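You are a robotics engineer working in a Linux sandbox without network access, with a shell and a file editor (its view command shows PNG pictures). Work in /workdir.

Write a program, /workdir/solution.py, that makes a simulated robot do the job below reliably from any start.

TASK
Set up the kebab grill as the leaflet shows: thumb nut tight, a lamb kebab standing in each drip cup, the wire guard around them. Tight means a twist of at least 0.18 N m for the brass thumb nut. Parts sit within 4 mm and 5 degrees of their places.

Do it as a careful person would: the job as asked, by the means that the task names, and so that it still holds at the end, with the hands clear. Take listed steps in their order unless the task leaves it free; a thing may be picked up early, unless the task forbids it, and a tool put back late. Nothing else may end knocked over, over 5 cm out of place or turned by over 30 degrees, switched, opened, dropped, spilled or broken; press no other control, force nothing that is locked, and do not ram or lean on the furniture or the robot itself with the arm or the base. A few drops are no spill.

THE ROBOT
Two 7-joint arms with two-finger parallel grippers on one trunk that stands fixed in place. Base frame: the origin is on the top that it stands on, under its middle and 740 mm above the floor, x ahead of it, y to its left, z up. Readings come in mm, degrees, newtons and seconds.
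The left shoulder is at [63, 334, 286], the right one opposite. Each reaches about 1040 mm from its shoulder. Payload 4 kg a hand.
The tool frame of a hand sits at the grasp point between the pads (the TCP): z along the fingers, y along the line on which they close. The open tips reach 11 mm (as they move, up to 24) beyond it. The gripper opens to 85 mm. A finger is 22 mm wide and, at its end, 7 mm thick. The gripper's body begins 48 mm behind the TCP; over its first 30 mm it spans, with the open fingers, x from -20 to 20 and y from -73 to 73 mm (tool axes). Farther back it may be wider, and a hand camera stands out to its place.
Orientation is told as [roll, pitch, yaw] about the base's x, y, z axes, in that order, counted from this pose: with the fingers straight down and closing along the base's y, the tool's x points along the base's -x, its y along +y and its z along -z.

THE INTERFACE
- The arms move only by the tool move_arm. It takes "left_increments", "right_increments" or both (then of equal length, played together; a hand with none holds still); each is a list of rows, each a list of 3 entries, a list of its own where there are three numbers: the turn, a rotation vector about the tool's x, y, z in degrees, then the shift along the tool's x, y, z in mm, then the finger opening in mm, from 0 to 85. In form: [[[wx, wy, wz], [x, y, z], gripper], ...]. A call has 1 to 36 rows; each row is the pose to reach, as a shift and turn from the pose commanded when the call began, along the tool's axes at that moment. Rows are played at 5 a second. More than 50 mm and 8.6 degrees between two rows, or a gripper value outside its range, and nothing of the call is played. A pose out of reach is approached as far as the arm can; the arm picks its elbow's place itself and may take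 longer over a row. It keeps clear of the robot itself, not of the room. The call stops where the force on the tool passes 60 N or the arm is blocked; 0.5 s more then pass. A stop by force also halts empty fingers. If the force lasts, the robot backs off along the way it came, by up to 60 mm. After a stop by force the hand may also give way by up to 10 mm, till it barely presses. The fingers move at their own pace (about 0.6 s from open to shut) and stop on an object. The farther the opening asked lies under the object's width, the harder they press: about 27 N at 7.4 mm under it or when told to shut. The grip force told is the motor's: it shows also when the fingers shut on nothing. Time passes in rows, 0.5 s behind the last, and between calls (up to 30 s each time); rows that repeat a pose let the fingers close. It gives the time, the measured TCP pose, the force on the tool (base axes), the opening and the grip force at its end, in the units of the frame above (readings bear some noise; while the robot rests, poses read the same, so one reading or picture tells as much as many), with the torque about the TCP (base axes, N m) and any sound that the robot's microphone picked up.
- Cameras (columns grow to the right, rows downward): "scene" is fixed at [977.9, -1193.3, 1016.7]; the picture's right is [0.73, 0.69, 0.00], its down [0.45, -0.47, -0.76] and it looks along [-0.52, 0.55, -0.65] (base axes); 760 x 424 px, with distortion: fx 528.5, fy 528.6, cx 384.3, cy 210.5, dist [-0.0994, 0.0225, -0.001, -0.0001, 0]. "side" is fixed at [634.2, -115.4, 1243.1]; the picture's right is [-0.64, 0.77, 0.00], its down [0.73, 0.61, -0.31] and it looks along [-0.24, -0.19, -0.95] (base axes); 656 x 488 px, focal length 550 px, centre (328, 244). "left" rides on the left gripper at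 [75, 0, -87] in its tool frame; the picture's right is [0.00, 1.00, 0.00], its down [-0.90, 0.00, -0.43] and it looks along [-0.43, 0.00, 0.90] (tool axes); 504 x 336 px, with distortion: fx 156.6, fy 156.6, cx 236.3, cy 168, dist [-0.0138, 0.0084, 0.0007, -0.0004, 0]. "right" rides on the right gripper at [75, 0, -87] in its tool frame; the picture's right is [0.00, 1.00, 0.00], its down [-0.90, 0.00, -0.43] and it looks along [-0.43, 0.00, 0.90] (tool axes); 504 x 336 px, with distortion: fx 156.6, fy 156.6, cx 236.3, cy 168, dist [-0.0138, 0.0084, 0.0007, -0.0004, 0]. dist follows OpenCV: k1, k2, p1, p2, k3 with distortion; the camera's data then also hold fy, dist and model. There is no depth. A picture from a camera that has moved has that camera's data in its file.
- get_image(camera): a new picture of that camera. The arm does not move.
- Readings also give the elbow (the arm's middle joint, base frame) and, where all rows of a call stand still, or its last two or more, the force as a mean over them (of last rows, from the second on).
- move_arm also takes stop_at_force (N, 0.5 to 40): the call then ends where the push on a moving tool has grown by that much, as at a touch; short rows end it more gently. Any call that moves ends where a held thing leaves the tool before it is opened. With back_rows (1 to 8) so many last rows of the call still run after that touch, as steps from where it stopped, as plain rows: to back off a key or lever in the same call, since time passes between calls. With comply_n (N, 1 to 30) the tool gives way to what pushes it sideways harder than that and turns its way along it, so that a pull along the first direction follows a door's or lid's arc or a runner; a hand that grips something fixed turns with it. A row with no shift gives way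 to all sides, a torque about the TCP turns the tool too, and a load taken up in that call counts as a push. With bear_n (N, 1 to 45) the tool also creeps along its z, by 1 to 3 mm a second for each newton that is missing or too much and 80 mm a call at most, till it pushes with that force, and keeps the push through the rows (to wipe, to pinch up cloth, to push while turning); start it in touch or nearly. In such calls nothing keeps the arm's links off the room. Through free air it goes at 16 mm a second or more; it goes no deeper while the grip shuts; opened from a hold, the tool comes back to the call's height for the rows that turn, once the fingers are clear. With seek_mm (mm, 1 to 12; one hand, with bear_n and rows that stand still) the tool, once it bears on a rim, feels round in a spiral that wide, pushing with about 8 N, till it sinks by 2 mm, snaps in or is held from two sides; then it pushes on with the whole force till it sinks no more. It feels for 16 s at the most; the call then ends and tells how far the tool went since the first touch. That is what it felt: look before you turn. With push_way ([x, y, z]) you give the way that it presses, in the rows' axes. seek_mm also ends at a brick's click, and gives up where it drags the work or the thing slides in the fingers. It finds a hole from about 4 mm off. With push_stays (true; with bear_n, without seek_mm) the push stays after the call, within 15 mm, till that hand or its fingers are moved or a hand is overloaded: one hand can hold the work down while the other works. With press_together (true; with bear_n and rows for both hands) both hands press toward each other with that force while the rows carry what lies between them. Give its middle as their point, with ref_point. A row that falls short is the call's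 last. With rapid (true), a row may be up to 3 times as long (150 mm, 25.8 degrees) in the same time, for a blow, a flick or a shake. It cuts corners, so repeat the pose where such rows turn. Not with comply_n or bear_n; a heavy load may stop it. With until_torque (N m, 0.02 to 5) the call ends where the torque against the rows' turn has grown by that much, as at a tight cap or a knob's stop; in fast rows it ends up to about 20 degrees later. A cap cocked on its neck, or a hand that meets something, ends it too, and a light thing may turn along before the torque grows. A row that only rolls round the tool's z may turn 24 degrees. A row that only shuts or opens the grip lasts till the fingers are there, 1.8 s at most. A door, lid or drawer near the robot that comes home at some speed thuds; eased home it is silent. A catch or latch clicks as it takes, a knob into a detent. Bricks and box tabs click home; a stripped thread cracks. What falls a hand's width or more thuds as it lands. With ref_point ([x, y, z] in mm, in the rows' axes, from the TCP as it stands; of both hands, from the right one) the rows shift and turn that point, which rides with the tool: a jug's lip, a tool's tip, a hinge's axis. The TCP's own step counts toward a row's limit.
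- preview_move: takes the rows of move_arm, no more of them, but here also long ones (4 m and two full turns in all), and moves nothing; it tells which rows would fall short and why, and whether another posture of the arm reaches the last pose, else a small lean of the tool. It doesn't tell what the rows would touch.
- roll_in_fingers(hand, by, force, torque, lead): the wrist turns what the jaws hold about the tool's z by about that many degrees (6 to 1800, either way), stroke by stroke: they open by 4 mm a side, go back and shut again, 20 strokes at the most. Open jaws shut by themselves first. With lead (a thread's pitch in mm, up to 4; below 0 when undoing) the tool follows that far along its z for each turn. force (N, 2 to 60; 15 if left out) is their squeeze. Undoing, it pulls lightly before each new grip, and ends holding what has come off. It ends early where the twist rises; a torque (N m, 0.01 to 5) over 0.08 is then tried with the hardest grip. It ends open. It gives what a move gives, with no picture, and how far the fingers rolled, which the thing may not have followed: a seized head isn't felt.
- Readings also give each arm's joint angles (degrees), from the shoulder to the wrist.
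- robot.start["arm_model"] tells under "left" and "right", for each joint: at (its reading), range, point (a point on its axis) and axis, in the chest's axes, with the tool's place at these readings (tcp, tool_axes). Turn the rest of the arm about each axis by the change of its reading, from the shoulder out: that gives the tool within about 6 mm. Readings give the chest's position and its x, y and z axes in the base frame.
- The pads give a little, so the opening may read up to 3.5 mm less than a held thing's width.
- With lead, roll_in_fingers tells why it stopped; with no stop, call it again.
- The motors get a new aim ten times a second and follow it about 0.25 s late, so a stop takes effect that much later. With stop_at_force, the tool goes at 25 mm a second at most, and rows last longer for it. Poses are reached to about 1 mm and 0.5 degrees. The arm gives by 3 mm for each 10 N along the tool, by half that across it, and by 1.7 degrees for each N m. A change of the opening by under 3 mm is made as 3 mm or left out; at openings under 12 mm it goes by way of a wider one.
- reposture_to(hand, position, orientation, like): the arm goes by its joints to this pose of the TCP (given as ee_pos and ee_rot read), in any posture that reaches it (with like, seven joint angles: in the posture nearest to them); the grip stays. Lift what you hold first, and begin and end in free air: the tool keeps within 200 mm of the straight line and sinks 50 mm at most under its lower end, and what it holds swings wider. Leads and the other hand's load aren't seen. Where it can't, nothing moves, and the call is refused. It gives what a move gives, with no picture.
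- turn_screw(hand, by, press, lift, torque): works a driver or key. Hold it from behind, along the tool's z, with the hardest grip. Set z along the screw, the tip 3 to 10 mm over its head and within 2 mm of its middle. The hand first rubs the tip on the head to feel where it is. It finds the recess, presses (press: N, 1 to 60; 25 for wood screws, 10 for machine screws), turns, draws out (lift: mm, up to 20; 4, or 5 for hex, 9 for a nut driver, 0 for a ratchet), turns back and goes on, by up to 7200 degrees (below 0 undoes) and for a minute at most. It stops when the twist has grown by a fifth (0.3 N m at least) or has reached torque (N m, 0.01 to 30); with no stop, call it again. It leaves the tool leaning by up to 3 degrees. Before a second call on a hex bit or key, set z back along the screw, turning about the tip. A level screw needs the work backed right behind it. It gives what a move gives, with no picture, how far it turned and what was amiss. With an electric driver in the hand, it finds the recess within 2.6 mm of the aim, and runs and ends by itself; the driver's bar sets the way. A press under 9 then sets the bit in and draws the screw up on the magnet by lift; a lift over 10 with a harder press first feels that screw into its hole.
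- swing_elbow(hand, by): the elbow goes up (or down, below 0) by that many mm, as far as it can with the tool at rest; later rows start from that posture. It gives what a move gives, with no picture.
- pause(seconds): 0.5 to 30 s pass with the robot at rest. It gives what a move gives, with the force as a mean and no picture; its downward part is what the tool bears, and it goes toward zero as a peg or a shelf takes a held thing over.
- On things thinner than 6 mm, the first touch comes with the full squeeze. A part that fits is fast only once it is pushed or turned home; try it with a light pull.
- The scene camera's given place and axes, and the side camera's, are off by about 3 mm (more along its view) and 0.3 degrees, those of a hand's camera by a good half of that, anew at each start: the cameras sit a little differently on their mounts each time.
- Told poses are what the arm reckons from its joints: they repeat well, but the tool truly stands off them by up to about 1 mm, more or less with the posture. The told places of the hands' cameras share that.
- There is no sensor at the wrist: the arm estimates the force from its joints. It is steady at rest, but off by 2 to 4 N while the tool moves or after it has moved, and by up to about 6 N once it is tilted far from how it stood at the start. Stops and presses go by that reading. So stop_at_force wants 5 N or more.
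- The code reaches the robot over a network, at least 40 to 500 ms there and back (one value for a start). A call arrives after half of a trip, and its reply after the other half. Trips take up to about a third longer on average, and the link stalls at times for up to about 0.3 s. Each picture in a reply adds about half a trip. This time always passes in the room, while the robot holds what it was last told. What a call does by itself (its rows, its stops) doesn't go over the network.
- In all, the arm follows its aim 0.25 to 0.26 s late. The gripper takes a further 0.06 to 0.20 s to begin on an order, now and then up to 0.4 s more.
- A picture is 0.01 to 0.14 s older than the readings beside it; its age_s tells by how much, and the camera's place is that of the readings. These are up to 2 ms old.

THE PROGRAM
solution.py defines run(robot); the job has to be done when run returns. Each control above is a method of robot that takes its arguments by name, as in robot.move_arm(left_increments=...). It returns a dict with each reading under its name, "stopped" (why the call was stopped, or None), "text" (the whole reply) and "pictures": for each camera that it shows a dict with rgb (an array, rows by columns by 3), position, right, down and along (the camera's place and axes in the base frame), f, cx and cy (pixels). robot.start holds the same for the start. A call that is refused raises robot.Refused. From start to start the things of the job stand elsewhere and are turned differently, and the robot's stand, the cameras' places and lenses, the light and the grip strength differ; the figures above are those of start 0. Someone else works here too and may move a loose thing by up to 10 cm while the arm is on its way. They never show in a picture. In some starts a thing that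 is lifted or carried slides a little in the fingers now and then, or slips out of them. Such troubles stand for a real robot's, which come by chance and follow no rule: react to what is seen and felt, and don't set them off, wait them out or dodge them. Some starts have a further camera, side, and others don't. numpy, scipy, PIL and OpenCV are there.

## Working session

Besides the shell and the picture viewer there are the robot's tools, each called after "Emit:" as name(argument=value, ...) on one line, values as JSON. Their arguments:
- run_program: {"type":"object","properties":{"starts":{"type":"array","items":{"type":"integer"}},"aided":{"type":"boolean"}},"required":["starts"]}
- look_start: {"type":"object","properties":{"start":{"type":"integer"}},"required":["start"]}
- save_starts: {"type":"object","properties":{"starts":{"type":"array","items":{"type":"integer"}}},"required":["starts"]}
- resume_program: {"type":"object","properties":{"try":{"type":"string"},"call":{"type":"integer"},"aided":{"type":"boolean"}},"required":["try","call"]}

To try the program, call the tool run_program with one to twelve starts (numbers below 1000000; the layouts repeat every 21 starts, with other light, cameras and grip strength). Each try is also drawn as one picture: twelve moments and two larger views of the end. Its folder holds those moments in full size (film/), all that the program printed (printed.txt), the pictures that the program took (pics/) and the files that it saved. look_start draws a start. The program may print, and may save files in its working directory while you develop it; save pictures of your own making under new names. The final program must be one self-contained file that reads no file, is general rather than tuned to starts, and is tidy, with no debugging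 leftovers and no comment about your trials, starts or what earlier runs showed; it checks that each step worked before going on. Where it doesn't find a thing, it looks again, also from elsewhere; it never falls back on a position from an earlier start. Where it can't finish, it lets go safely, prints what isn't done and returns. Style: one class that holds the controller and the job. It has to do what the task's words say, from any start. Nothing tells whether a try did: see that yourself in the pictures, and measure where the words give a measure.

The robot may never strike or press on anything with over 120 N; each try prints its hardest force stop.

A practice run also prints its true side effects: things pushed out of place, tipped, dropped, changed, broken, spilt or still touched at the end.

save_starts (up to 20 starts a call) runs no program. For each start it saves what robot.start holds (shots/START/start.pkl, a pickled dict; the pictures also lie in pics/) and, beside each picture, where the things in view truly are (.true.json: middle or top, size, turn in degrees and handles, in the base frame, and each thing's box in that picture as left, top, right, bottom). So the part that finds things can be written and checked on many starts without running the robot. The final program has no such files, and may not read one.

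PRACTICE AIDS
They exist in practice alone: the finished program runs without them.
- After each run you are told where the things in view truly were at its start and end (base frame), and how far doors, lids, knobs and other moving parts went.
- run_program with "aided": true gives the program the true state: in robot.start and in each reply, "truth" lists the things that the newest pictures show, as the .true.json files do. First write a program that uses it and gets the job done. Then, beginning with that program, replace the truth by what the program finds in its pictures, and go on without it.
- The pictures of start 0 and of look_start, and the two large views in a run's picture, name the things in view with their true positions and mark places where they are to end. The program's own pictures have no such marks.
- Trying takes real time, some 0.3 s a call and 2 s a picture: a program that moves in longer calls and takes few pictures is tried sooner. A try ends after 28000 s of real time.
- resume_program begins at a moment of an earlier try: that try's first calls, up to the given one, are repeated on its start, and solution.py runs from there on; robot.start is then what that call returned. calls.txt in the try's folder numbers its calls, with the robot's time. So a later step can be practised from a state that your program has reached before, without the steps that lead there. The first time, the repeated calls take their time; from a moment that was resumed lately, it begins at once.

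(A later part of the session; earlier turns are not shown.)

```bash
cd /workdir && cat dev/src/5_parts.py
```

```text
    # ---------------------------------------------------------------- finding the round parts

    def edges(self, view, soft=0.):
        """For each pixel the direction of the edge there, as its doubled angle, scaled by its clarity."""
        if not hasattr(view, 'edges'):
            logs = np.log(self.blur(view.rgb, .7) + 15)
            layers = 2.5 * logs - 1.5 * logs.mean(axis=-1, keepdims=True)
            x, y = cv2.Scharr(layers, -1, 1, 0) / 32, cv2.Scharr(layers, -1, 0, 1) / 32
            xx, yy, xy = (x * x).sum(-1), (y * y).sum(-1), (x * y).sum(-1)
            scale = self.in_sight(view) / (1.5 * self.blur(xx + yy, 2.) + .4 * (xx + yy) + .003)
            view.edges = {0.: np.dstack([(yy - xx) * scale, -2 * xy * scale])}
        if soft not in view.edges:
            view.edges[soft] = self.blur(view.edges[0.], soft) * (1 + soft / 2)
        return view.edges[soft]

    def along(self, view, pixels, tangents, soft):
        """How well edges of the picture run through the pixels in the given directions."""
        field, (x, y) = self.sample(self.edges(view, soft), pixels), np.moveaxis(tangents, -1, 0)
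        return (field[..., 0] * (x * x - y * y) + field[..., 1] * 2 * x * y) / (x * x + y * y + 1e-6)

    def match(self, view, kind, poses, soft=0.):
        """How well a part of this kind shows at each of the poses, from 0 to about 1."""
        marks = MARKS[kind]
        local = (np.linalg.inv(view.pose) @ poses).astype(np.float32)
        eye = np.linalg.inv(local)[:, :3, 3]

        def seen(points):
            return self.lens(view, self.apply(local, points.astype(np.float32)))

        total = np.zeros(len(poses))
        for radius, height, weight in marks.rims:
            around = self.flat(np.linspace(0., 360., int(12 + radius), endpoint=False))
            pixels = seen(radius * around + height * UP)
            values = self.along(view, pixels, np.roll(pixels, 1, axis=1) - np.roll(pixels, -1, axis=1), soft)
            if weight < 0:
                values *= 2 * (eye @ around.T > radius)
            total += abs(weight) * values.mean(axis=1)
        if marks.hole:
            height, inner, outer, weight = marks.hole
            around = self.flat(np.arange(0., 360., 45.))
            hole, wall = (self.sample(self.hue(view, 'light'), seen(radius * around + height * UP)) for radius in (inner, outer))
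            shown = self.sample(self.in_sight(view), seen(outer * around + height * UP)).min(axis=1)
            total += weight * shown * np.tanh((wall - hole) / .3).mean(axis=1)
        if marks.sides:
            radius, low, high, weight = marks.sides
            graze = np.degrees(np.arccos(np.minimum(radius / np.hypot(eye[:, 0], eye[:, 1]), 1.)))
            for side in (-1, 1):
                pixels = seen(radius * self.flat(self.bearing(eye) + side * graze)[:, None]
                              + np.linspace(low, high, 16)[:, None] * UP)
                total += weight / 2 * self.along(view, pixels, np.gradient(pixels, axis=1), soft).mean(axis=1) * (graze > 0)
        return total

    def nudged(self, pose, pivot, changes):
        """The pose shifted by changes[:3] and turned by changes[3:] about the point `pivot` up its axis."""
        centre = pose[:3, 3] + pivot * pose[:3, 2]
        axes = self.turn(changes[..., 3:]) @ pose[:3, :3]
        return self.frame(centre + changes[..., :3] - pivot * axes[..., 2], axes)

    @staticmethod
    def part(kind, pose, score):
        return Item(kind=kind, pose=pose, score=score, placed=False, fallen=False, seat=None)

    @staticmethod
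    def stands(kind, pose):
        return pose[2, 2] > (.99 if kind == 'kebab' else .7)

    def measure(self, kind, pose):
        """The way of matching that suits a part at this pose."""
        if kind in ('tube', 'guard') or self.stands(kind, pose):
            return self.match
        return self.stripes if kind == 'kebab' else self.outline

    def fit(self, views, kind, pose, freedoms, soft=0., rounds=12, count=100, measure=None):
        """The best match near `pose`; the rows of `freedoms` are the likely shifts and turns."""
        freedoms, measure = np.array(freedoms, float), measure or self.measure(kind, pose)
        pivot = MARKS[kind].rims[0][1] if measure == self.match else SHAPES[kind][-1][2] / 2

        def score(trials):
            poses = self.nudged(pose, pivot, trials @ freedoms)
            return sum(measure(view, kind, poses, soft) for view in views) / len(views) - .004 * (trials ** 2).sum(axis=1)

        best, top = self.climb(score, np.zeros(len(freedoms)), np.ones(len(freedoms)), rounds, count)
        return self.nudged(pose, pivot, best @ freedoms), top

    def refit(self, views, kind, pose, shift=3., lean=16., measure=None):
        """Fit a loose part, first roughly and then finely. Returns its pose and how well it shows."""
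        freedoms = np.zeros((5, 6))
        freedoms[:3, :3], freedoms[3:, 3:] = shift * np.eye(3), lean * pose[:3, :2].T
        pose, _ = self.fit(views, kind, pose, freedoms, 1.2, 9, 120, measure)
        return self.fit(views, kind, pose, freedoms / 2.5, 0., 9, 80, measure)

    def sights(self, view, points):
        """How much a picture counts for each point: nothing where it's hidden, more where it's near."""
        shown = self.sample(self.in_sight(view), self.project(view, points)) > .9
        return shown * (300 / np.linalg.norm(points - view.pose[:3, 3], axis=-1)) ** 3

    def witnesses(self, views, point, most=4):
        """The pictures that show the surroundings of a point best."""
        points = point + 20 * self.flat(np.arange(0., 360., 90.))
        weights = np.array([self.sights(view, points).min() for view in views])
        return [views[index] for index in np.argsort(-weights)[:most] if weights[index] > 0]

    def mapped(self, views, grid, measure):
        """The mean over the pictures of `measure(view, points)` on a grid of points."""
        total, weight = np.zeros(grid.shape[:-1]), np.full(grid.shape[:-1], .3)
        for view in views:
            share = self.sights(view, grid)
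            shown = share > .1
            if shown.any():
                total[shown] += share[shown] * measure(view, grid[shown])
                weight[shown] += share[shown]
        return (total / weight).astype(np.float32)

    def disc_map(self, views, grid, radius, stuff=None, sign=1.):
        """How much there seems to be a disc at each point, with more of `stuff` in it than around it."""
        around = radius * self.flat(np.linspace(0., 360., int(14 + radius / 6), endpoint=False))

        def measure(view, points):
            middle, rim = self.project(view, points[:, None]), self.project(view, points[:, None] + around)
            value = self.along(view, rim, np.roll(rim, 1, axis=1) - np.roll(rim, -1, axis=1), 1.2).mean(axis=1)
            if stuff is None:
                return value
            inside, outside = (self.sample(self.hue(view, stuff), middle + share * (rim - middle)) for share in (.65, 1.35))
            return .6 * value + .4 * np.clip(sign * (inside - outside) / .15, -1, 1).mean(axis=1)

        return self.mapped(views, grid, measure)

    @staticmethod
    def peaks(scores, grid, least, most):
        scores = scores + np.linspace(0, 1e-6, scores.size).reshape(scores.shape)
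        spots = np.argwhere((scores == ndimage.maximum_filter(scores, 11)) & (scores > least))
        return [grid[tuple(spot)] for spot in sorted(spots, key=lambda spot: -scores[tuple(spot)])[:most]]

    @staticmethod
    def grid(low, high, step=4.):
        """Evenly spaced points on the top."""
        return np.stack(np.meshgrid(np.arange(low[0], high[0], step), np.arange(low[1], high[1], step), [0.]), -1)[:, :, 0]

    def mosaic(self, views, grid, stuff):
        return self.mapped(views, grid, lambda view, points: self.sample(self.hue(view, stuff), self.project(view, points)))

    def slabs(self, image, grid, half, most):
        """The likeliest rectangles that are brighter in the image than their border, as (x, y, yaw)."""
        reach = np.full(2, 4 * (np.hypot(*half) // 4) + 24)
        offsets, yaws, scores = self.grid(-reach, reach + 1), np.arange(0., 180., 7.5), []
        for yaw in yaws:
            beyond = (abs(offsets @ self.spin(yaw))[..., :2] - half).max(axis=-1)
            inside, border = beyond < 0, (beyond > 2) & (beyond < 16)
            scores.append(cv2.filter2D(image, -1, inside / inside.sum() - border / border.sum()))
        return self.peaks(np.max(scores, axis=0), grid + yaws[np.argmax(scores, axis=0), None] * UP, .05, most)

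    def find_board(self, views, grid):
        """The board that some of the parts lie on, or None."""
        image = self.mosaic(views, grid + BOARD_Z * UP, 'pale')
        outward = self.flat(np.arange(0., 360., 90.))[:, None]
        border = (outward + np.linspace(-.95, .95, 24)[:, None] * np.cross(UP, outward)) * [*BOARD_HALF, 0.]

        def score(trials):
            poses = self.frame(trials * [1, 1, 0], self.spin(trials[:, 2]))
            inside, outside = (self.sample(image, (self.apply(poses, points.reshape(-1, 3)) - grid[0, 0])[..., :2] / 4)
                               for points in (border - 3 * outward, border + 3 * outward))
            sides = np.tanh((inside - outside) / .5).reshape(len(trials), 4, -1).mean(axis=2)
            return (sides.mean(axis=1) + sides.min(axis=1)) / 2

        guesses = self.slabs(np.maximum(image, -.15), grid, BOARD_HALF, 4)
        fits = [self.climb(score, guess + [0, 0, turn], [9., 9., 4.], count=240) for guess in guesses for turn in (0, 90)]
        best, top = max(fits, key=lambda fit: fit[1], default=(None, 0.))
        return self.frame(best * [1, 1, 0], self.spin(best[2])) if top > .15 else None

    def roughness(self, views, pose):
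        """How uneven the face of a supposed cap looks."""
        points = np.vstack([radius * self.flat(np.arange(0., 360., 20.)) for radius in (8., 12., 16., 20.)])
        slopes = points + UP
        shades = [self.sample(self.hue(view, 'light'), self.project(view, self.apply(pose, points + 14 * UP))) for view in views]
        return np.median([np.std(shade - slopes @ np.linalg.lstsq(slopes, shade)[0]) for shade in shades])

    def identify(self, views, point, kinds=('cup', 'cap', 'ring')):
        """The part whose widest rim is at about `point`; it may lean on something."""
        views, found = self.witnesses(views, point), []
        for lean in ([0., 0., 0.], *(30 * self.flat(np.arange(0., 360., 90.)))) if views else ():
            for kind in kinds:
                pivot = MARKS[kind].rims[0][1]
                guess = self.nudged(self.frame(point - pivot * UP), pivot, np.r_[0., 0., 0., lean])
                pose, score = self.refit(views, kind, guess, 4., 14.)
                if kind == 'cap':
                    score -= np.clip(3 * (self.roughness(views, pose) - .04), 0, .3)
                found.append(self.part(kind, pose, score))
            found.sort(key=lambda part: -part.score)
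            if found[0].score > .66:
                break
            kinds = [part.kind for part in found[:1]]
        return found[0] if found else None

    def find_small(self, views, grid, known=()):
        """The cups, the cap, the ring and the nut, but for those at the known places."""
        found = []
        discs = np.maximum(*(self.disc_map(views, grid + height * UP, 23.5, 'warmth', -1.) for height in (14., 27.)))
        nuts = self.disc_map(views, grid + 21 * UP, 14.5, 'brass')
        for scores, most, kinds in ((discs, 12, ('cup', 'cap', 'ring')), (nuts, 4, ('nut',))):
            for point in self.peaks(scores, grid + 21 * UP, .45, most):
                if all(np.hypot(*(point - place)[:2]) > 20 for place in known) and np.hypot(*(point - self.grill)[:2]) > 115:
                    found.append(self.identify(views, point, kinds))
        return [part for part in found if part and part.score > .35]

    def find_tube(self, views, grid):
        """The glass tube, standing or lying."""
        apart = np.linalg.norm(grid - self.grill, axis=-1) > 115
        tops = self.peaks(self.disc_map(views, grid + 135 * UP, 22.) * apart, grid + 135 * UP, .25, 3)
        guesses = [self.frame(top - 130 * UP) for top in tops]
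        cool = cv2.morphologyEx(self.mosaic(views, grid + 27 * UP, 'warmth'), cv2.MORPH_BLACKHAT, np.ones((17, 17)))
        for x, y, yaw in self.slabs(np.tanh(cool / .1) * apart, grid, (65., 23.), 4):
            guesses.append(self.frame([x, y, 27.] - 65 * self.flat(yaw), self.turn(self.swing(UP, self.flat(yaw)))))
        found = []
        for guess in guesses:
            seen = self.witnesses(views, guess[:3, 3] + 100 * guess[:3, 2])
            if seen:
                pose, score = self.refit(seen, 'tube', guess, 4., 3.)
                found.append(self.part('tube', pose, score))
        return sorted((part for part in found if part.score > .35), key=lambda part: -part.score)[:1]

    def kebab_score(self, view, poses):
        """How much there seems to be meat under a dark handle at each pose."""
        meat, handle = (self.project(view, self.apply(poses, np.linspace(*span)[:, None] * UP))
                        for span in ((50., 135., 10), (148., 176., 5)))
        dark = self.sample(self.hue(view, 'black'), handle) * (1 - self.sample(self.hue(view, 'meat'), handle))
        return (self.sample(self.hue(view, 'meat'), meat).mean(axis=-1) * np.maximum(dark.mean(axis=-1), 0)) ** .5

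    def find_kebabs(self, views, grid):
        """The kebabs that stand in their rack."""
        scores = self.mapped(views, grid + 165 * UP, lambda view, points: self.kebab_score(view, self.frame(points - 165 * UP)))
        fits = [self.fit_handle(views, self.frame(point)) for point in self.peaks(scores, grid + BOARD_Z * UP, .15, SEATS + 2)
                if np.hypot(*(point - self.grill)[:2]) > 115]
        return [self.part('kebab', pose, score) for pose, score in fits if score > .55]

    def fit_handle(self, views, pose):
        """An upright kebab with its handle where the pictures have it, and how well that shows."""
        views = self.witnesses(views, pose[:3, 3] + 170 * UP)

        def score(trials):
            poses = self.shifted(pose, trials * [1, 1, 0])
            total = sum(self.match(view, 'kebab', poses, .7) + self.kebab_score(view, poses) for view in views)
            return total / max(len(views), 1) - .001 * (trials ** 2).sum(axis=1)

        best, top = self.climb(score, np.zeros(3), [4., 4., 0.], 8, 100)
        return self.shifted(pose, best), top

    def fit_rack(self, kebabs):
        """The rack, from the kebabs that stand in its holes."""
        feet = np.array([part.pose[:3, 3] * [1, 1, 0] for part in kebabs])
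        known = None if self.rack is None else self.apply(self.rack, HOLES)

        def score(trials):
            holes = self.apply(self.frame(trials * [1, 1, 0], self.spin(trials[:, 2])), HOLES)
            misfit = np.minimum(np.linalg.norm(holes[:, None] - feet[:, None], axis=-1).min(axis=2), 25.)
            return -(misfit ** 2).sum(axis=1) - (0. if known is None else np.linalg.norm(holes - known, axis=-1).sum(axis=1) / 4)

        best, _ = max((self.climb(score, feet.mean(axis=0) + yaw * UP, [30., 30., 20.], count=320) for yaw in range(0, 360, 60)),
                      key=lambda fit: fit[1])
        return self.frame(best * [1, 1, 0], self.spin(best[2]))

    def fit_guard(self, views, pose, shift=4.):
        """The guard near `pose`, with x toward one of its two black tabs, and how well it shows."""
        pose, score = self.fit(views, 'guard', pose, np.diag([shift, shift, 1., 1., 1., 0.])[:5], 1.)
        poses = pose @ self.frame(axes=self.spin(np.arange(-90., 90.)))
        marks = np.array([(x, y, 145.) for y in (-20., -10., 0., 10., 20.) for x in (-112., -106., 106., 112.)])
        weights = np.repeat([-1.5, 1., 1., 1., -1.5], 4)
        dark = 0.
        for view in views:
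            pixels = self.project(view, self.apply(poses, marks))
            cool = np.clip(1 - 8 * self.sample(self.hue(view, 'warmth'), pixels), 0, 1)
            shown = self.sample(self.in_sight(view), pixels).reshape(-1, 5, 4).min(axis=1)
            dark += (self.sample(self.hue(view, 'black'), pixels) * cool * np.tile(shown, 5)) @ weights
        return poses[ndimage.gaussian_filter1d(dark, 1.5, mode='wrap').argmax()], score

    def find_guard(self, views, grid):
        for point in self.peaks(self.disc_map(views, grid + 148 * UP, GUARD_RADIUS), grid, .3, 1):
            pose, score = self.fit_guard(self.witnesses(views, point + 148 * UP), self.frame(point))
            if score > .35:
                return [self.part('guard', pose, score)]
        return []
```

```bash
cd /workdir && cat dev/src/5_zfallen.py dev/build.py dev/trace.py tmp/ed.py; sed -n 140,158p dev/src/7_job.py
```

```text
    # ---------------------------------------------------------------- finding what has fallen

    def outline(self, view, kind, poses, soft=0.):
        """How well the edges and the hole of a small part show at each of the poses, whichever way up it lies."""
        local = (np.linalg.inv(view.pose) @ poses).astype(np.float32)
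        eye = np.linalg.inv(local)[:, None, :3, 3]
        points, steps = [], []
        for radius, low, high in SHAPES[kind]:
            rim = radius * self.flat(np.linspace(0., 360., int(6 + .8 * radius), endpoint=False)) + 0 * eye
            graze = np.degrees(np.arccos(np.minimum(radius / np.hypot(eye[..., 0], eye[..., 1]), 1.)))
            heights = np.linspace(low, high, 5)[1:-1, None] * UP
            points += [rim + low * UP, rim + high * UP]
            points += [radius * self.flat(self.bearing(eye) + side * graze) + heights for side in (-1, 1)]
            steps += 2 * [np.cross(UP, rim) * 2 * np.pi / rim.shape[1]] + 2 * [0 * (eye + heights) + (high - low) / 3 * UP]
        points, steps = (np.concatenate(rows, axis=1).astype(np.float32) for rows in (points, steps))
        rays, shown = eye - points, True
        nearest = -np.sum((points * rays)[..., :2], -1) / (np.sum(rays[..., :2] ** 2, -1) + 1e-6)
        for radius, low, high in SHAPES[kind]:
            enter, leave = np.sort([(z - points[..., 2]) / (rays[..., 2] + 1e-9) for z in (low + .3, high - .3)], axis=0)
            passing = points + np.clip(nearest, np.maximum(enter, 0), leave)[..., None] * rays
            shown &= (leave <= 0) | (np.hypot(passing[..., 0], passing[..., 1]) > radius - .3)
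        pixels = self.lens(view, self.apply(local, points))
        tangents = self.lens(view, self.apply(local, points + steps / 10)) - pixels
        weights = shown * np.linalg.norm(tangents, axis=-1)
        edges = (weights * self.along(view, pixels, tangents, soft)).sum(axis=1) / (weights.sum(axis=1) + 1e-6)
        height, inner, outer, _ = MARKS[kind].hole
        face = (eye[..., 2:] > height / 2) * height * UP
        hole, wall = (self.sample(self.hue(view, 'light'), self.lens(view, self.apply(local, radius * self.flat(np.arange(0., 360., 45.)) + face)))
                      for radius in (inner, outer))
        square = (eye[:, 0, 2] - height / 2) / np.linalg.norm(eye[:, 0], axis=1)
        share = .2 * np.clip(2 * (square if kind == 'cup' else abs(square)) - .4, 0, 1)
        sunk = self.sunk(poses, self.part_points(kind), -3.)
        return ((edges + share * np.tanh((wall - hole) / .3).mean(axis=1)) / (1 + .8 * share)
                - .04 * np.clip(sunk - .7, 0, 10) - .01 * np.clip(-sunk - 2, 0, 10))

    def stripes(self, view, kind, poses, soft=0.):
        """How well a kebab shows from the side at each of the poses: its meat, slices, handle and steel tip."""
        foot, axis = poses[:, None, :3, 3], poses[:, None, :3, 2]
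        across = np.cross(axis, view.pose[:3, 3] - foot)
        across /= np.linalg.norm(across, axis=-1, keepdims=True)

        def seen(stuff, heights, sides, bulge=0.):
            height, side = (grid.reshape(-1, 1) for grid in np.meshgrid(heights, sides))
            points = foot + height * axis + side * across + bulge * np.cross(across, axis)
            return self.sample(self.hue(view, stuff) if stuff else self.in_sight(view), self.project(view, points))

        tip, cubes = np.linspace(3., 27., 5), (np.r_[CUBES - 4, CUBES + 4], [-7., 0., 7.], 9.)
        gain = 1 / (.4 + .6 * seen(None, *cubes).mean(axis=1))
        meat = gain * (seen('meat', *cubes).mean(axis=1) - seen('meat', CUBES, [-17., 17.]).mean(axis=1) / 2)
        slices = (seen('green', [59., 62.], [-6., 0., 6.], 12.) + np.clip(2 * seen('brass', [117., 120.], [-6., 0., 6.], 12.) - .4, 0, 1)).mean(axis=1) / 2
        handle = seen('black', np.linspace(152., 176., 5), [-3., 3.]).mean(axis=1)
        steel = np.tanh((seen('steel', tip, [0., 0.]) - seen('steel', tip, [-5., 5.])) / .3).mean(axis=1)
        sunk, aloft = self.sunk(poses, self.part_points(kind), -np.inf), -self.sunk(poses, self.part_points(kind), 15.)
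        shows = .35 * meat + .2 * gain * slices + .1 * handle + .15 * steel + .3 * self.match(view, kind, poses, soft) * np.clip(3 * meat, 0, 1)
        return shows * np.minimum(.6 + 4 * slices, 1) - .015 * np.clip(sunk - .7, 0, 6) - .008 * np.clip(aloft - 20, 0, 40)

    def lying(self, kind, middles, axes):
        """Poses of a part with its middle and its axis as given."""
        return self.frame(middles - SHAPES[kind][-1][2] / 2 * axes, self.turn(self.swing(UP, axes)))

    def fit_anyhow(self, views, kind, point, keep):
        """The best pose of a part about a point, whichever way it lies, and how well it shows."""
        measure, chance = self.stripes if kind == 'kebab' else self.outline, np.random.default_rng(0)
        count, lowest, scatter = (240, -.5, 6.) if kind == 'kebab' else (40, -1., 4.)
        rises = np.linspace(1., lowest, count)[:, None]
        axes = (self.flat(137.5 * np.arange(count)) * np.sqrt(1 - rises ** 2) + rises * UP)[:, None]
        offsets = chance.normal(0., scatter, (count, 30, 3)) + (kind == 'kebab') * chance.uniform(-45., 45., (count, 30, 1)) * axes
        poses = self.lying(kind, point + offsets, axes + 0 * offsets)
        scores = sum(measure(view, kind, poses.reshape(-1, 4, 4), 1.5) for view in views).reshape(count, -1)
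        guesses = [poses[index, scores[index].argmax()] for index in np.argsort(-scores.max(axis=1))[:keep]]
        fits = [self.refit(views, kind, guess, *((5., 7.) if kind == 'kebab' else (3., 14.)), measure) for guess in guesses]
        pose, score = max(fits, key=lambda fit: fit[1])
        flipped = self.lying(kind, pose[:3, 3] + SHAPES[kind][-1][2] / 2 * pose[:3, 2], -pose[:3, 2])
        fits = sorted([(pose, score), self.refit(views, kind, flipped, 3., 6., measure)], key=lambda fit: fit[0][2, 2])
        pose, score = max(fits, key=lambda fit: fit[1])
        if kind == 'nut' and abs(pose[2, 2]) > .85:
            pose = fits[not self.collared(views, fits[1][0])][0]
        if kind == 'kebab':
            return pose, score
        brass = self.brassy(views, kind, pose)
        return pose, score - (max(.7 - brass, 0.) / 2 if kind == 'nut' else 1.5 * max(brass - .08, 0.))

    def collared(self, views, pose):
        """Whether the nut's hole stands out of its upper face, as it does when the nut lies upside down."""
        rim, rises = SHAPES['nut'][1][0] * self.flat(np.arange(0., 360., 12.)) + 16 * UP, np.arange(-3., 9., .5)

        def face(view, _, poses, soft):
            pixels = self.project(view, self.apply(poses, rim))
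            return self.along(view, pixels, np.roll(pixels, 1, axis=1) - np.roll(pixels, -1, axis=1), soft).mean(axis=1)

        axis = self.apply(self.refit(views, 'nut', pose, 2., 3., face)[0], (16 + rises[:, None]) * UP)
        shades = sum(self.sample(self.blur(self.hue(view, 'light'), 1.), self.project(view, axis)) for view in views)
        return rises[shades.argmin()] > 2.7

    def brassy(self, views, kind, pose):
        """The share of brass inside the outline of a supposed part; an empty seat looks much like a cup or the nut."""
        radius, low, high = max(SHAPES[kind])
        rings = np.multiply.outer([.55, .7, .85], radius * self.flat(np.arange(0., 360., 20.))).reshape(-1, 3)
        points = self.apply(pose, rings + (low + high) / 2 * UP)
        return np.mean([self.sample(self.hue(view, 'brass'), self.project(view, points)) > np.median(self.hue(view, 'brass')) + .15
                        for view in views])

    def unhidden(self, view):
        """The picture with the known kebabs blotted out."""
        blots = np.zeros(view.rgb.shape[:2], np.uint8)
        for part in self.parts:
            for radius, low, high in SHAPES['kebab'][1:] * (part.kind == 'kebab'):
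                around = (radius + 2.5) * self.flat(np.arange(0., 360., 30.))
                pixels = self.project(view, self.apply(part.pose, np.r_[around + low * UP, around + (high + 2) * UP]))
                if np.sum(pixels[:, 0] > -99) > 12:
                    cv2.fillConvexPoly(blots, cv2.convexHull(pixels[pixels[:, 0] > -99].round().astype(np.int32)), 1)
        return Item(**{name: getattr(view, name) for name in ('camera', 'pose', 'focal', 'centre', 'dist')},
                    rgb=np.where(blots[..., None], np.median(view.rgb, axis=(0, 1)), view.rgb),
                    sight=self.in_sight(view) * (1 - cv2.dilate(blots, np.ones((3, 3)))))

    def suspects(self, kind, views, grid):
        """Spots where something like a missing part lies, the likeliest first."""
        views = [self.unhidden(view) for view in views]
        if kind == 'kebab':
            heights = np.array([20., 45., 70., 100., 130.])
            scores = [self.blur(self.mosaic(views, grid + height * UP, 'meat') ** 2, 3.) for height in heights]
            return self.peaks(np.max(scores, axis=0), grid + heights[np.argmax(scores, axis=0), None] * UP, .03, 4)
        points = grid + (self.floor(grid) + (12. if kind == 'nut' else 17.))[..., None] * UP
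        radius, stuff, sign = (14.5, 'brass', 1.) if kind == 'nut' else (23.5, 'warmth', -1.)
        scores = self.disc_map(views, points, radius, stuff, sign)
        for stuff, sign in ((stuff, sign), ('steel', 2.5 * (kind != 'nut'))):
            image = sign * self.mosaic(views, points, stuff)
            blobs = cv2.morphologyEx(self.blur(image, radius / 12), cv2.MORPH_TOPHAT, np.ones((int(radius * .7) | 1,) * 2))
            scores += .3 * np.tanh(blobs / (.15 if sign < 2 else 2.))
        for part in self.parts:
            scores[np.linalg.norm((grid - self.middle(part))[..., :2], axis=-1) < 22] = 0.
        return self.peaks(scores, points, .3, 6)
import glob,sys
s=''.join(open(f).read() for f in sorted(glob.glob('/workdir/dev/src/*.py')))
open('/workdir/dev/grill.py','w').write(s)
open('/workdir/solution.py','w').write(s+('' if 'final' in sys.argv else open('/workdir/dev/trace.py').read()))


# ======== development tracing ========
def _trace():
    import pickle, time, sys
    np.set_printoptions(precision=1, suppress=True, linewidth=220)
    K = KebabGrill
    count, last = [0], [None]
    LOG = open("log.txt", "w")

    def say(s, *a):
        print(file=LOG, flush=True, *[f"[{s.now['time']:.0f}|{time.process_time():.0f}]", *a])

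    def pp(p):
        return f"{p.kind}{p.pose[:3, 3]}/{np.degrees(np.arccos(np.clip(p.pose[2, 2], -1, 1))):.0f}"

    def wrap(name, after):
        old = getattr(K, name)

        def new(s, *a, **k):
            pre = {id(x): (x.pose.copy(), getattr(x, 'hold', np.eye(4)).copy()) for x in a if isinstance(x, Item) and hasattr(x, 'kind')}
            try:
                r = old(s, *a, **k)
            except Exception as e:
                if not hasattr(e, 'told'):
                    say(s, '!!', name, 'raised', repr(e)[:300])
                    e.told = 1
                    if not isinstance(e, RuntimeError):
                        import traceback
                        say(s, traceback.format_exc())
                raise
            after(s, r, pre, *a, **k)
            return r
        setattr(K, name, new)

    def snap(s, camera):
        r = s.robot.get_image(camera=camera)
        s.now = {**s.now, **r}
        count[0] += 1
        f, names = sys._getframe(1), []
        while f:
            if f.f_code.co_name not in ('new', '<listcomp>', 'look'):
                names.append(f.f_code.co_name)
                kind = f.f_locals.get('kind')
                if f.f_code.co_name == 'bring':
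                    names = names[:1] + [str(kind)]
                    break
            f = f.f_back
        else:
            names = names[:1]
        state = {k: v for k, v in s.__dict__.items() if k not in ('robot', 'now')}
        now = {k: v for k, v in s.now.items() if k not in ('pictures', 'arm_model')}
        pickle.dump(dict(now, pictures=r['pictures'], truth=r.get('truth'), state=state), open(f"{count[0]:03d}_{'_'.join(names)}.pkl", 'wb'))
        v = s.view_of(r['pictures'][camera], camera)
        v.n = count[0]
        last[0] = v
        return v
    K.snap = snap

    def scores(s, p, views):
        return np.array([100 * s.shows([v], p.kind, p.pose) for v in views]).round()

    def held(s, h):
        L = s.now
        return f"op {L[h + '_opening']} F {L[h + '_force']} stop {(L['stopped'] or '')[:90]}"

    def slab(f):
        return None if f is None else (f[:2, 3].round().tolist(), round(float(KebabGrill.bearing(f[:3, 0]))))

    wrap('find_grill', lambda s, r, pre, *a: say(s, 'grill', s.grill, round(s.front, 1)))
    wrap('calibrate', lambda s, r, pre, h, v: say(s, 'cal', h, len(v), s.mount[h][:3, 3], s.grill, round(s.front, 1)))
    wrap('fit_anyhow', lambda s, r, pre, v, k, p, keep: say(s, 'anyhow', count[0], len(v), pp(s.part(k, *r)), 'mid', s.middle(s.part(k, *r)), '%.2f' % r[1]))
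    wrap('choose', lambda s, r, pre, k: say(s, '== choose', pp(r.part), f'seat {r.goal.seat}' if r.goal.final else 'RELAY ' + pp(s.part(k, r.put @ np.linalg.inv(r.grip.local), 0)), r.hand,
                                         f'score {r.score:.1f} lean {np.degrees(np.arccos(min(1, -r.pick[2, 2]))):.0f}>{np.degrees(np.arccos(min(1, -r.put[2, 2]))):.0f}', 'ODD w%.0f' % r.grip.width if r.grip.odd else ''))
    wrap('examine', lambda s, r, pre, p, v: say(s, 'examine', [x.n for x in v], pp(p), 'moved', p.pose[:3, 3] - pre[id(p)][0][:3, 3], scores(s, p, v)))
    wrap('take', lambda s, r, pre, pl: say(s, 'take', 'ok' if r else '!! REPLAN', held(s, pl.hand)))
    wrap('find_hole', lambda s, r, pre, v, n: say(s, 'hole', count[0], r - n))
    wrap('refit_hold', lambda s, r, pre, p, v: say(s, 'hold', v.n, 'foot moved', p.hold[:3, 3] - pre[id(p)][1][:3, 3], 'turned', s.swing(pre[id(p)][1][:3, 2], p.hold[:3, 2]), round(100 * s.match(v, p.kind, (v.tool @ p.hold)[None], .7)[0]),
                                                     'score %.0f' % p.score * (p.kind == 'kebab'), '!! WEAK' * bool(p.kind == 'kebab' and p.score < 14)))
    wrap('track', lambda s, r, pre, v: say(s, 'track', v and v[0].n, s.grill, '%.1f went %.1f' % (s.front, r), '!! MOVED' * bool(r > 5)))
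    wrap('lower', lambda s, r, pre, h, g, z, st: (r or z < 0) and say(s, 'lower', 'height %.1f' % s.height(h, g), held(s, h)[:60], '' if s.height(h, g) < PLACES[s.load[h].kind].slack else '!! HIGH'))
    wrap('feel_in', lambda s, r, pre, h: say(s, 'seek', [l for l in s.now['text'].split('\n') if 'first touch' in l], held(s, h)))
    wrap('seated', lambda s, r, pre, p: say(s, 'seated', count[0], pp(p), p.pose[:3, 3] - s.goal(p.kind, p.seat).pose[:3, 3], scores(s, p, [last[0]]), '' if r else '!! NOT SEATED'))
    wrap('tighten', lambda s, r, pre, h, p: say(s, 'tight', r, s.now[h + '_ee_pos'], s.now[h + '_joint angles']))
    wrap('follow', lambda s, r, pre, h, g: r or say(s, '!! no way', h, s.aim[h][:3, 3], g[:3, 3]))
    wrap('still_there', lambda s, r, pre, p, v: r or say(s, '-- gone', pp(p), scores(s, p, v)))
    wrap('survey', lambda s, r, pre: say(s, 'parts', slab(s.board), slab(s.rack), ' '.join(f'{pp(p)}:{p.score:.2f}' for p in s.parts)))
    wrap('search', lambda s, r, pre, p: say(s, '-- search', p, count[0], 'fallen', [pp(p) for p in s.parts if p.fallen and not p.placed], 'missing', [k for k in PLACES if s.missing(k)]))
    for name in ('unload', 'set_down'):
        wrap(name, lambda s, r, pre, *a, name=name: say(s, '--', name, count[0], s.doubt and pp(s.doubt)))
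    wrap('fit_lean', lambda s, r, pre, v, u: say(s, 'lean %.1f score %.1f' % (np.degrees(np.arccos(r[0][2, 2])), r[1]), '!! WEAK' * bool(r[1] < 6)))
    wrap('bring', lambda *a: None)
    wrap('work', lambda *a: None)
    wrap('wander', lambda s, r, pre, *a: say(s, 'wander', None if r is None else len(r)))
    play0, run0 = K.play, K.run

    class Cap(BaseException):
        pass

    def play(s, *a, **k):
        if s.now['time'] > CAP:
            raise Cap()
        return play0(s, *a, **k)

    def run(s):
        try:
            run0(s)
        except Cap:
            print('TIME CAP')
    K.play, K.run = play, run
    wrap('run', lambda s, r, pre: say(s, 'END', ' '.join(f'{k}:{s.wanted(k)}' for k in PLACES)))


CAP = 2600
_trace()
def sub(f,a,b):
    f='/workdir/dev/src/'+f if '/' not in f else f
    s=open(f).read(); assert s.count(a)==1,(f,a,s.count(a)); open(f,'w').write(s.replace(a,b))
def put(f,name,text):
    """replace method `name` (with decorators) by text"""
    import re
    f='/workdir/dev/src/'+f; s=open(f).read()
    m=re.search(r'(    @\w+\n)?    def '+name+r'\(.*?(?=\n\n    (?:def |@|# -)|\n\n\ndef |\n*\Z)',s,re.S); assert m,name
    rest=s[m.end():]
    s=s[:m.start()]+text.strip('\n')+rest if text.strip() else s[:m.start()]+rest.lstrip('\n')
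    open(f,'w').write(s if s.endswith('\n') else s+'\n')
            scores = []
            for pieces in np.round(8 * (3 * (pixels - low) + 1)).astype(np.int32):
                drawing = np.zeros(tints[0].shape, np.uint8)
                for label, piece in enumerate(pieces, 1):
                    cv2.fillConvexPoly(drawing, cv2.convexHull(piece), label, cv2.LINE_8, 3)
                scores.append(sum(np.vdot(cv2.LUT(drawing, colour), tint) for colour, tint in zip(colours, tints)))
            return np.array(scores) / (6 + 3 * coarse / 1.8) + 6 * self.match(view, 'kebab', poses, fine)

        return measure

    def refit_kebab(self, part, view):
        """A kebab leans in its rack, and it may slide or swing between the pads. Trials hold its shifts along the
        pads, its axis and across the pads, its swings in and out of their plane, and its spin."""
        pose, side = view.tool @ part.hold, view.tool[:3, 1]
        ahead, likely = np.cross(side, pose[:3, 2]), np.array([1.5, 1.5, .8, 4., .6, 1e3])

        def moved(trials):
            changes = np.c_[trials[:, :3] @ [ahead, pose[:3, 2], side], trials[:, 3:5] @ [side, ahead]]
            return self.nudged(pose, 165., changes) @ self.frame(axes=self.spin(trials[:, 5]))
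```

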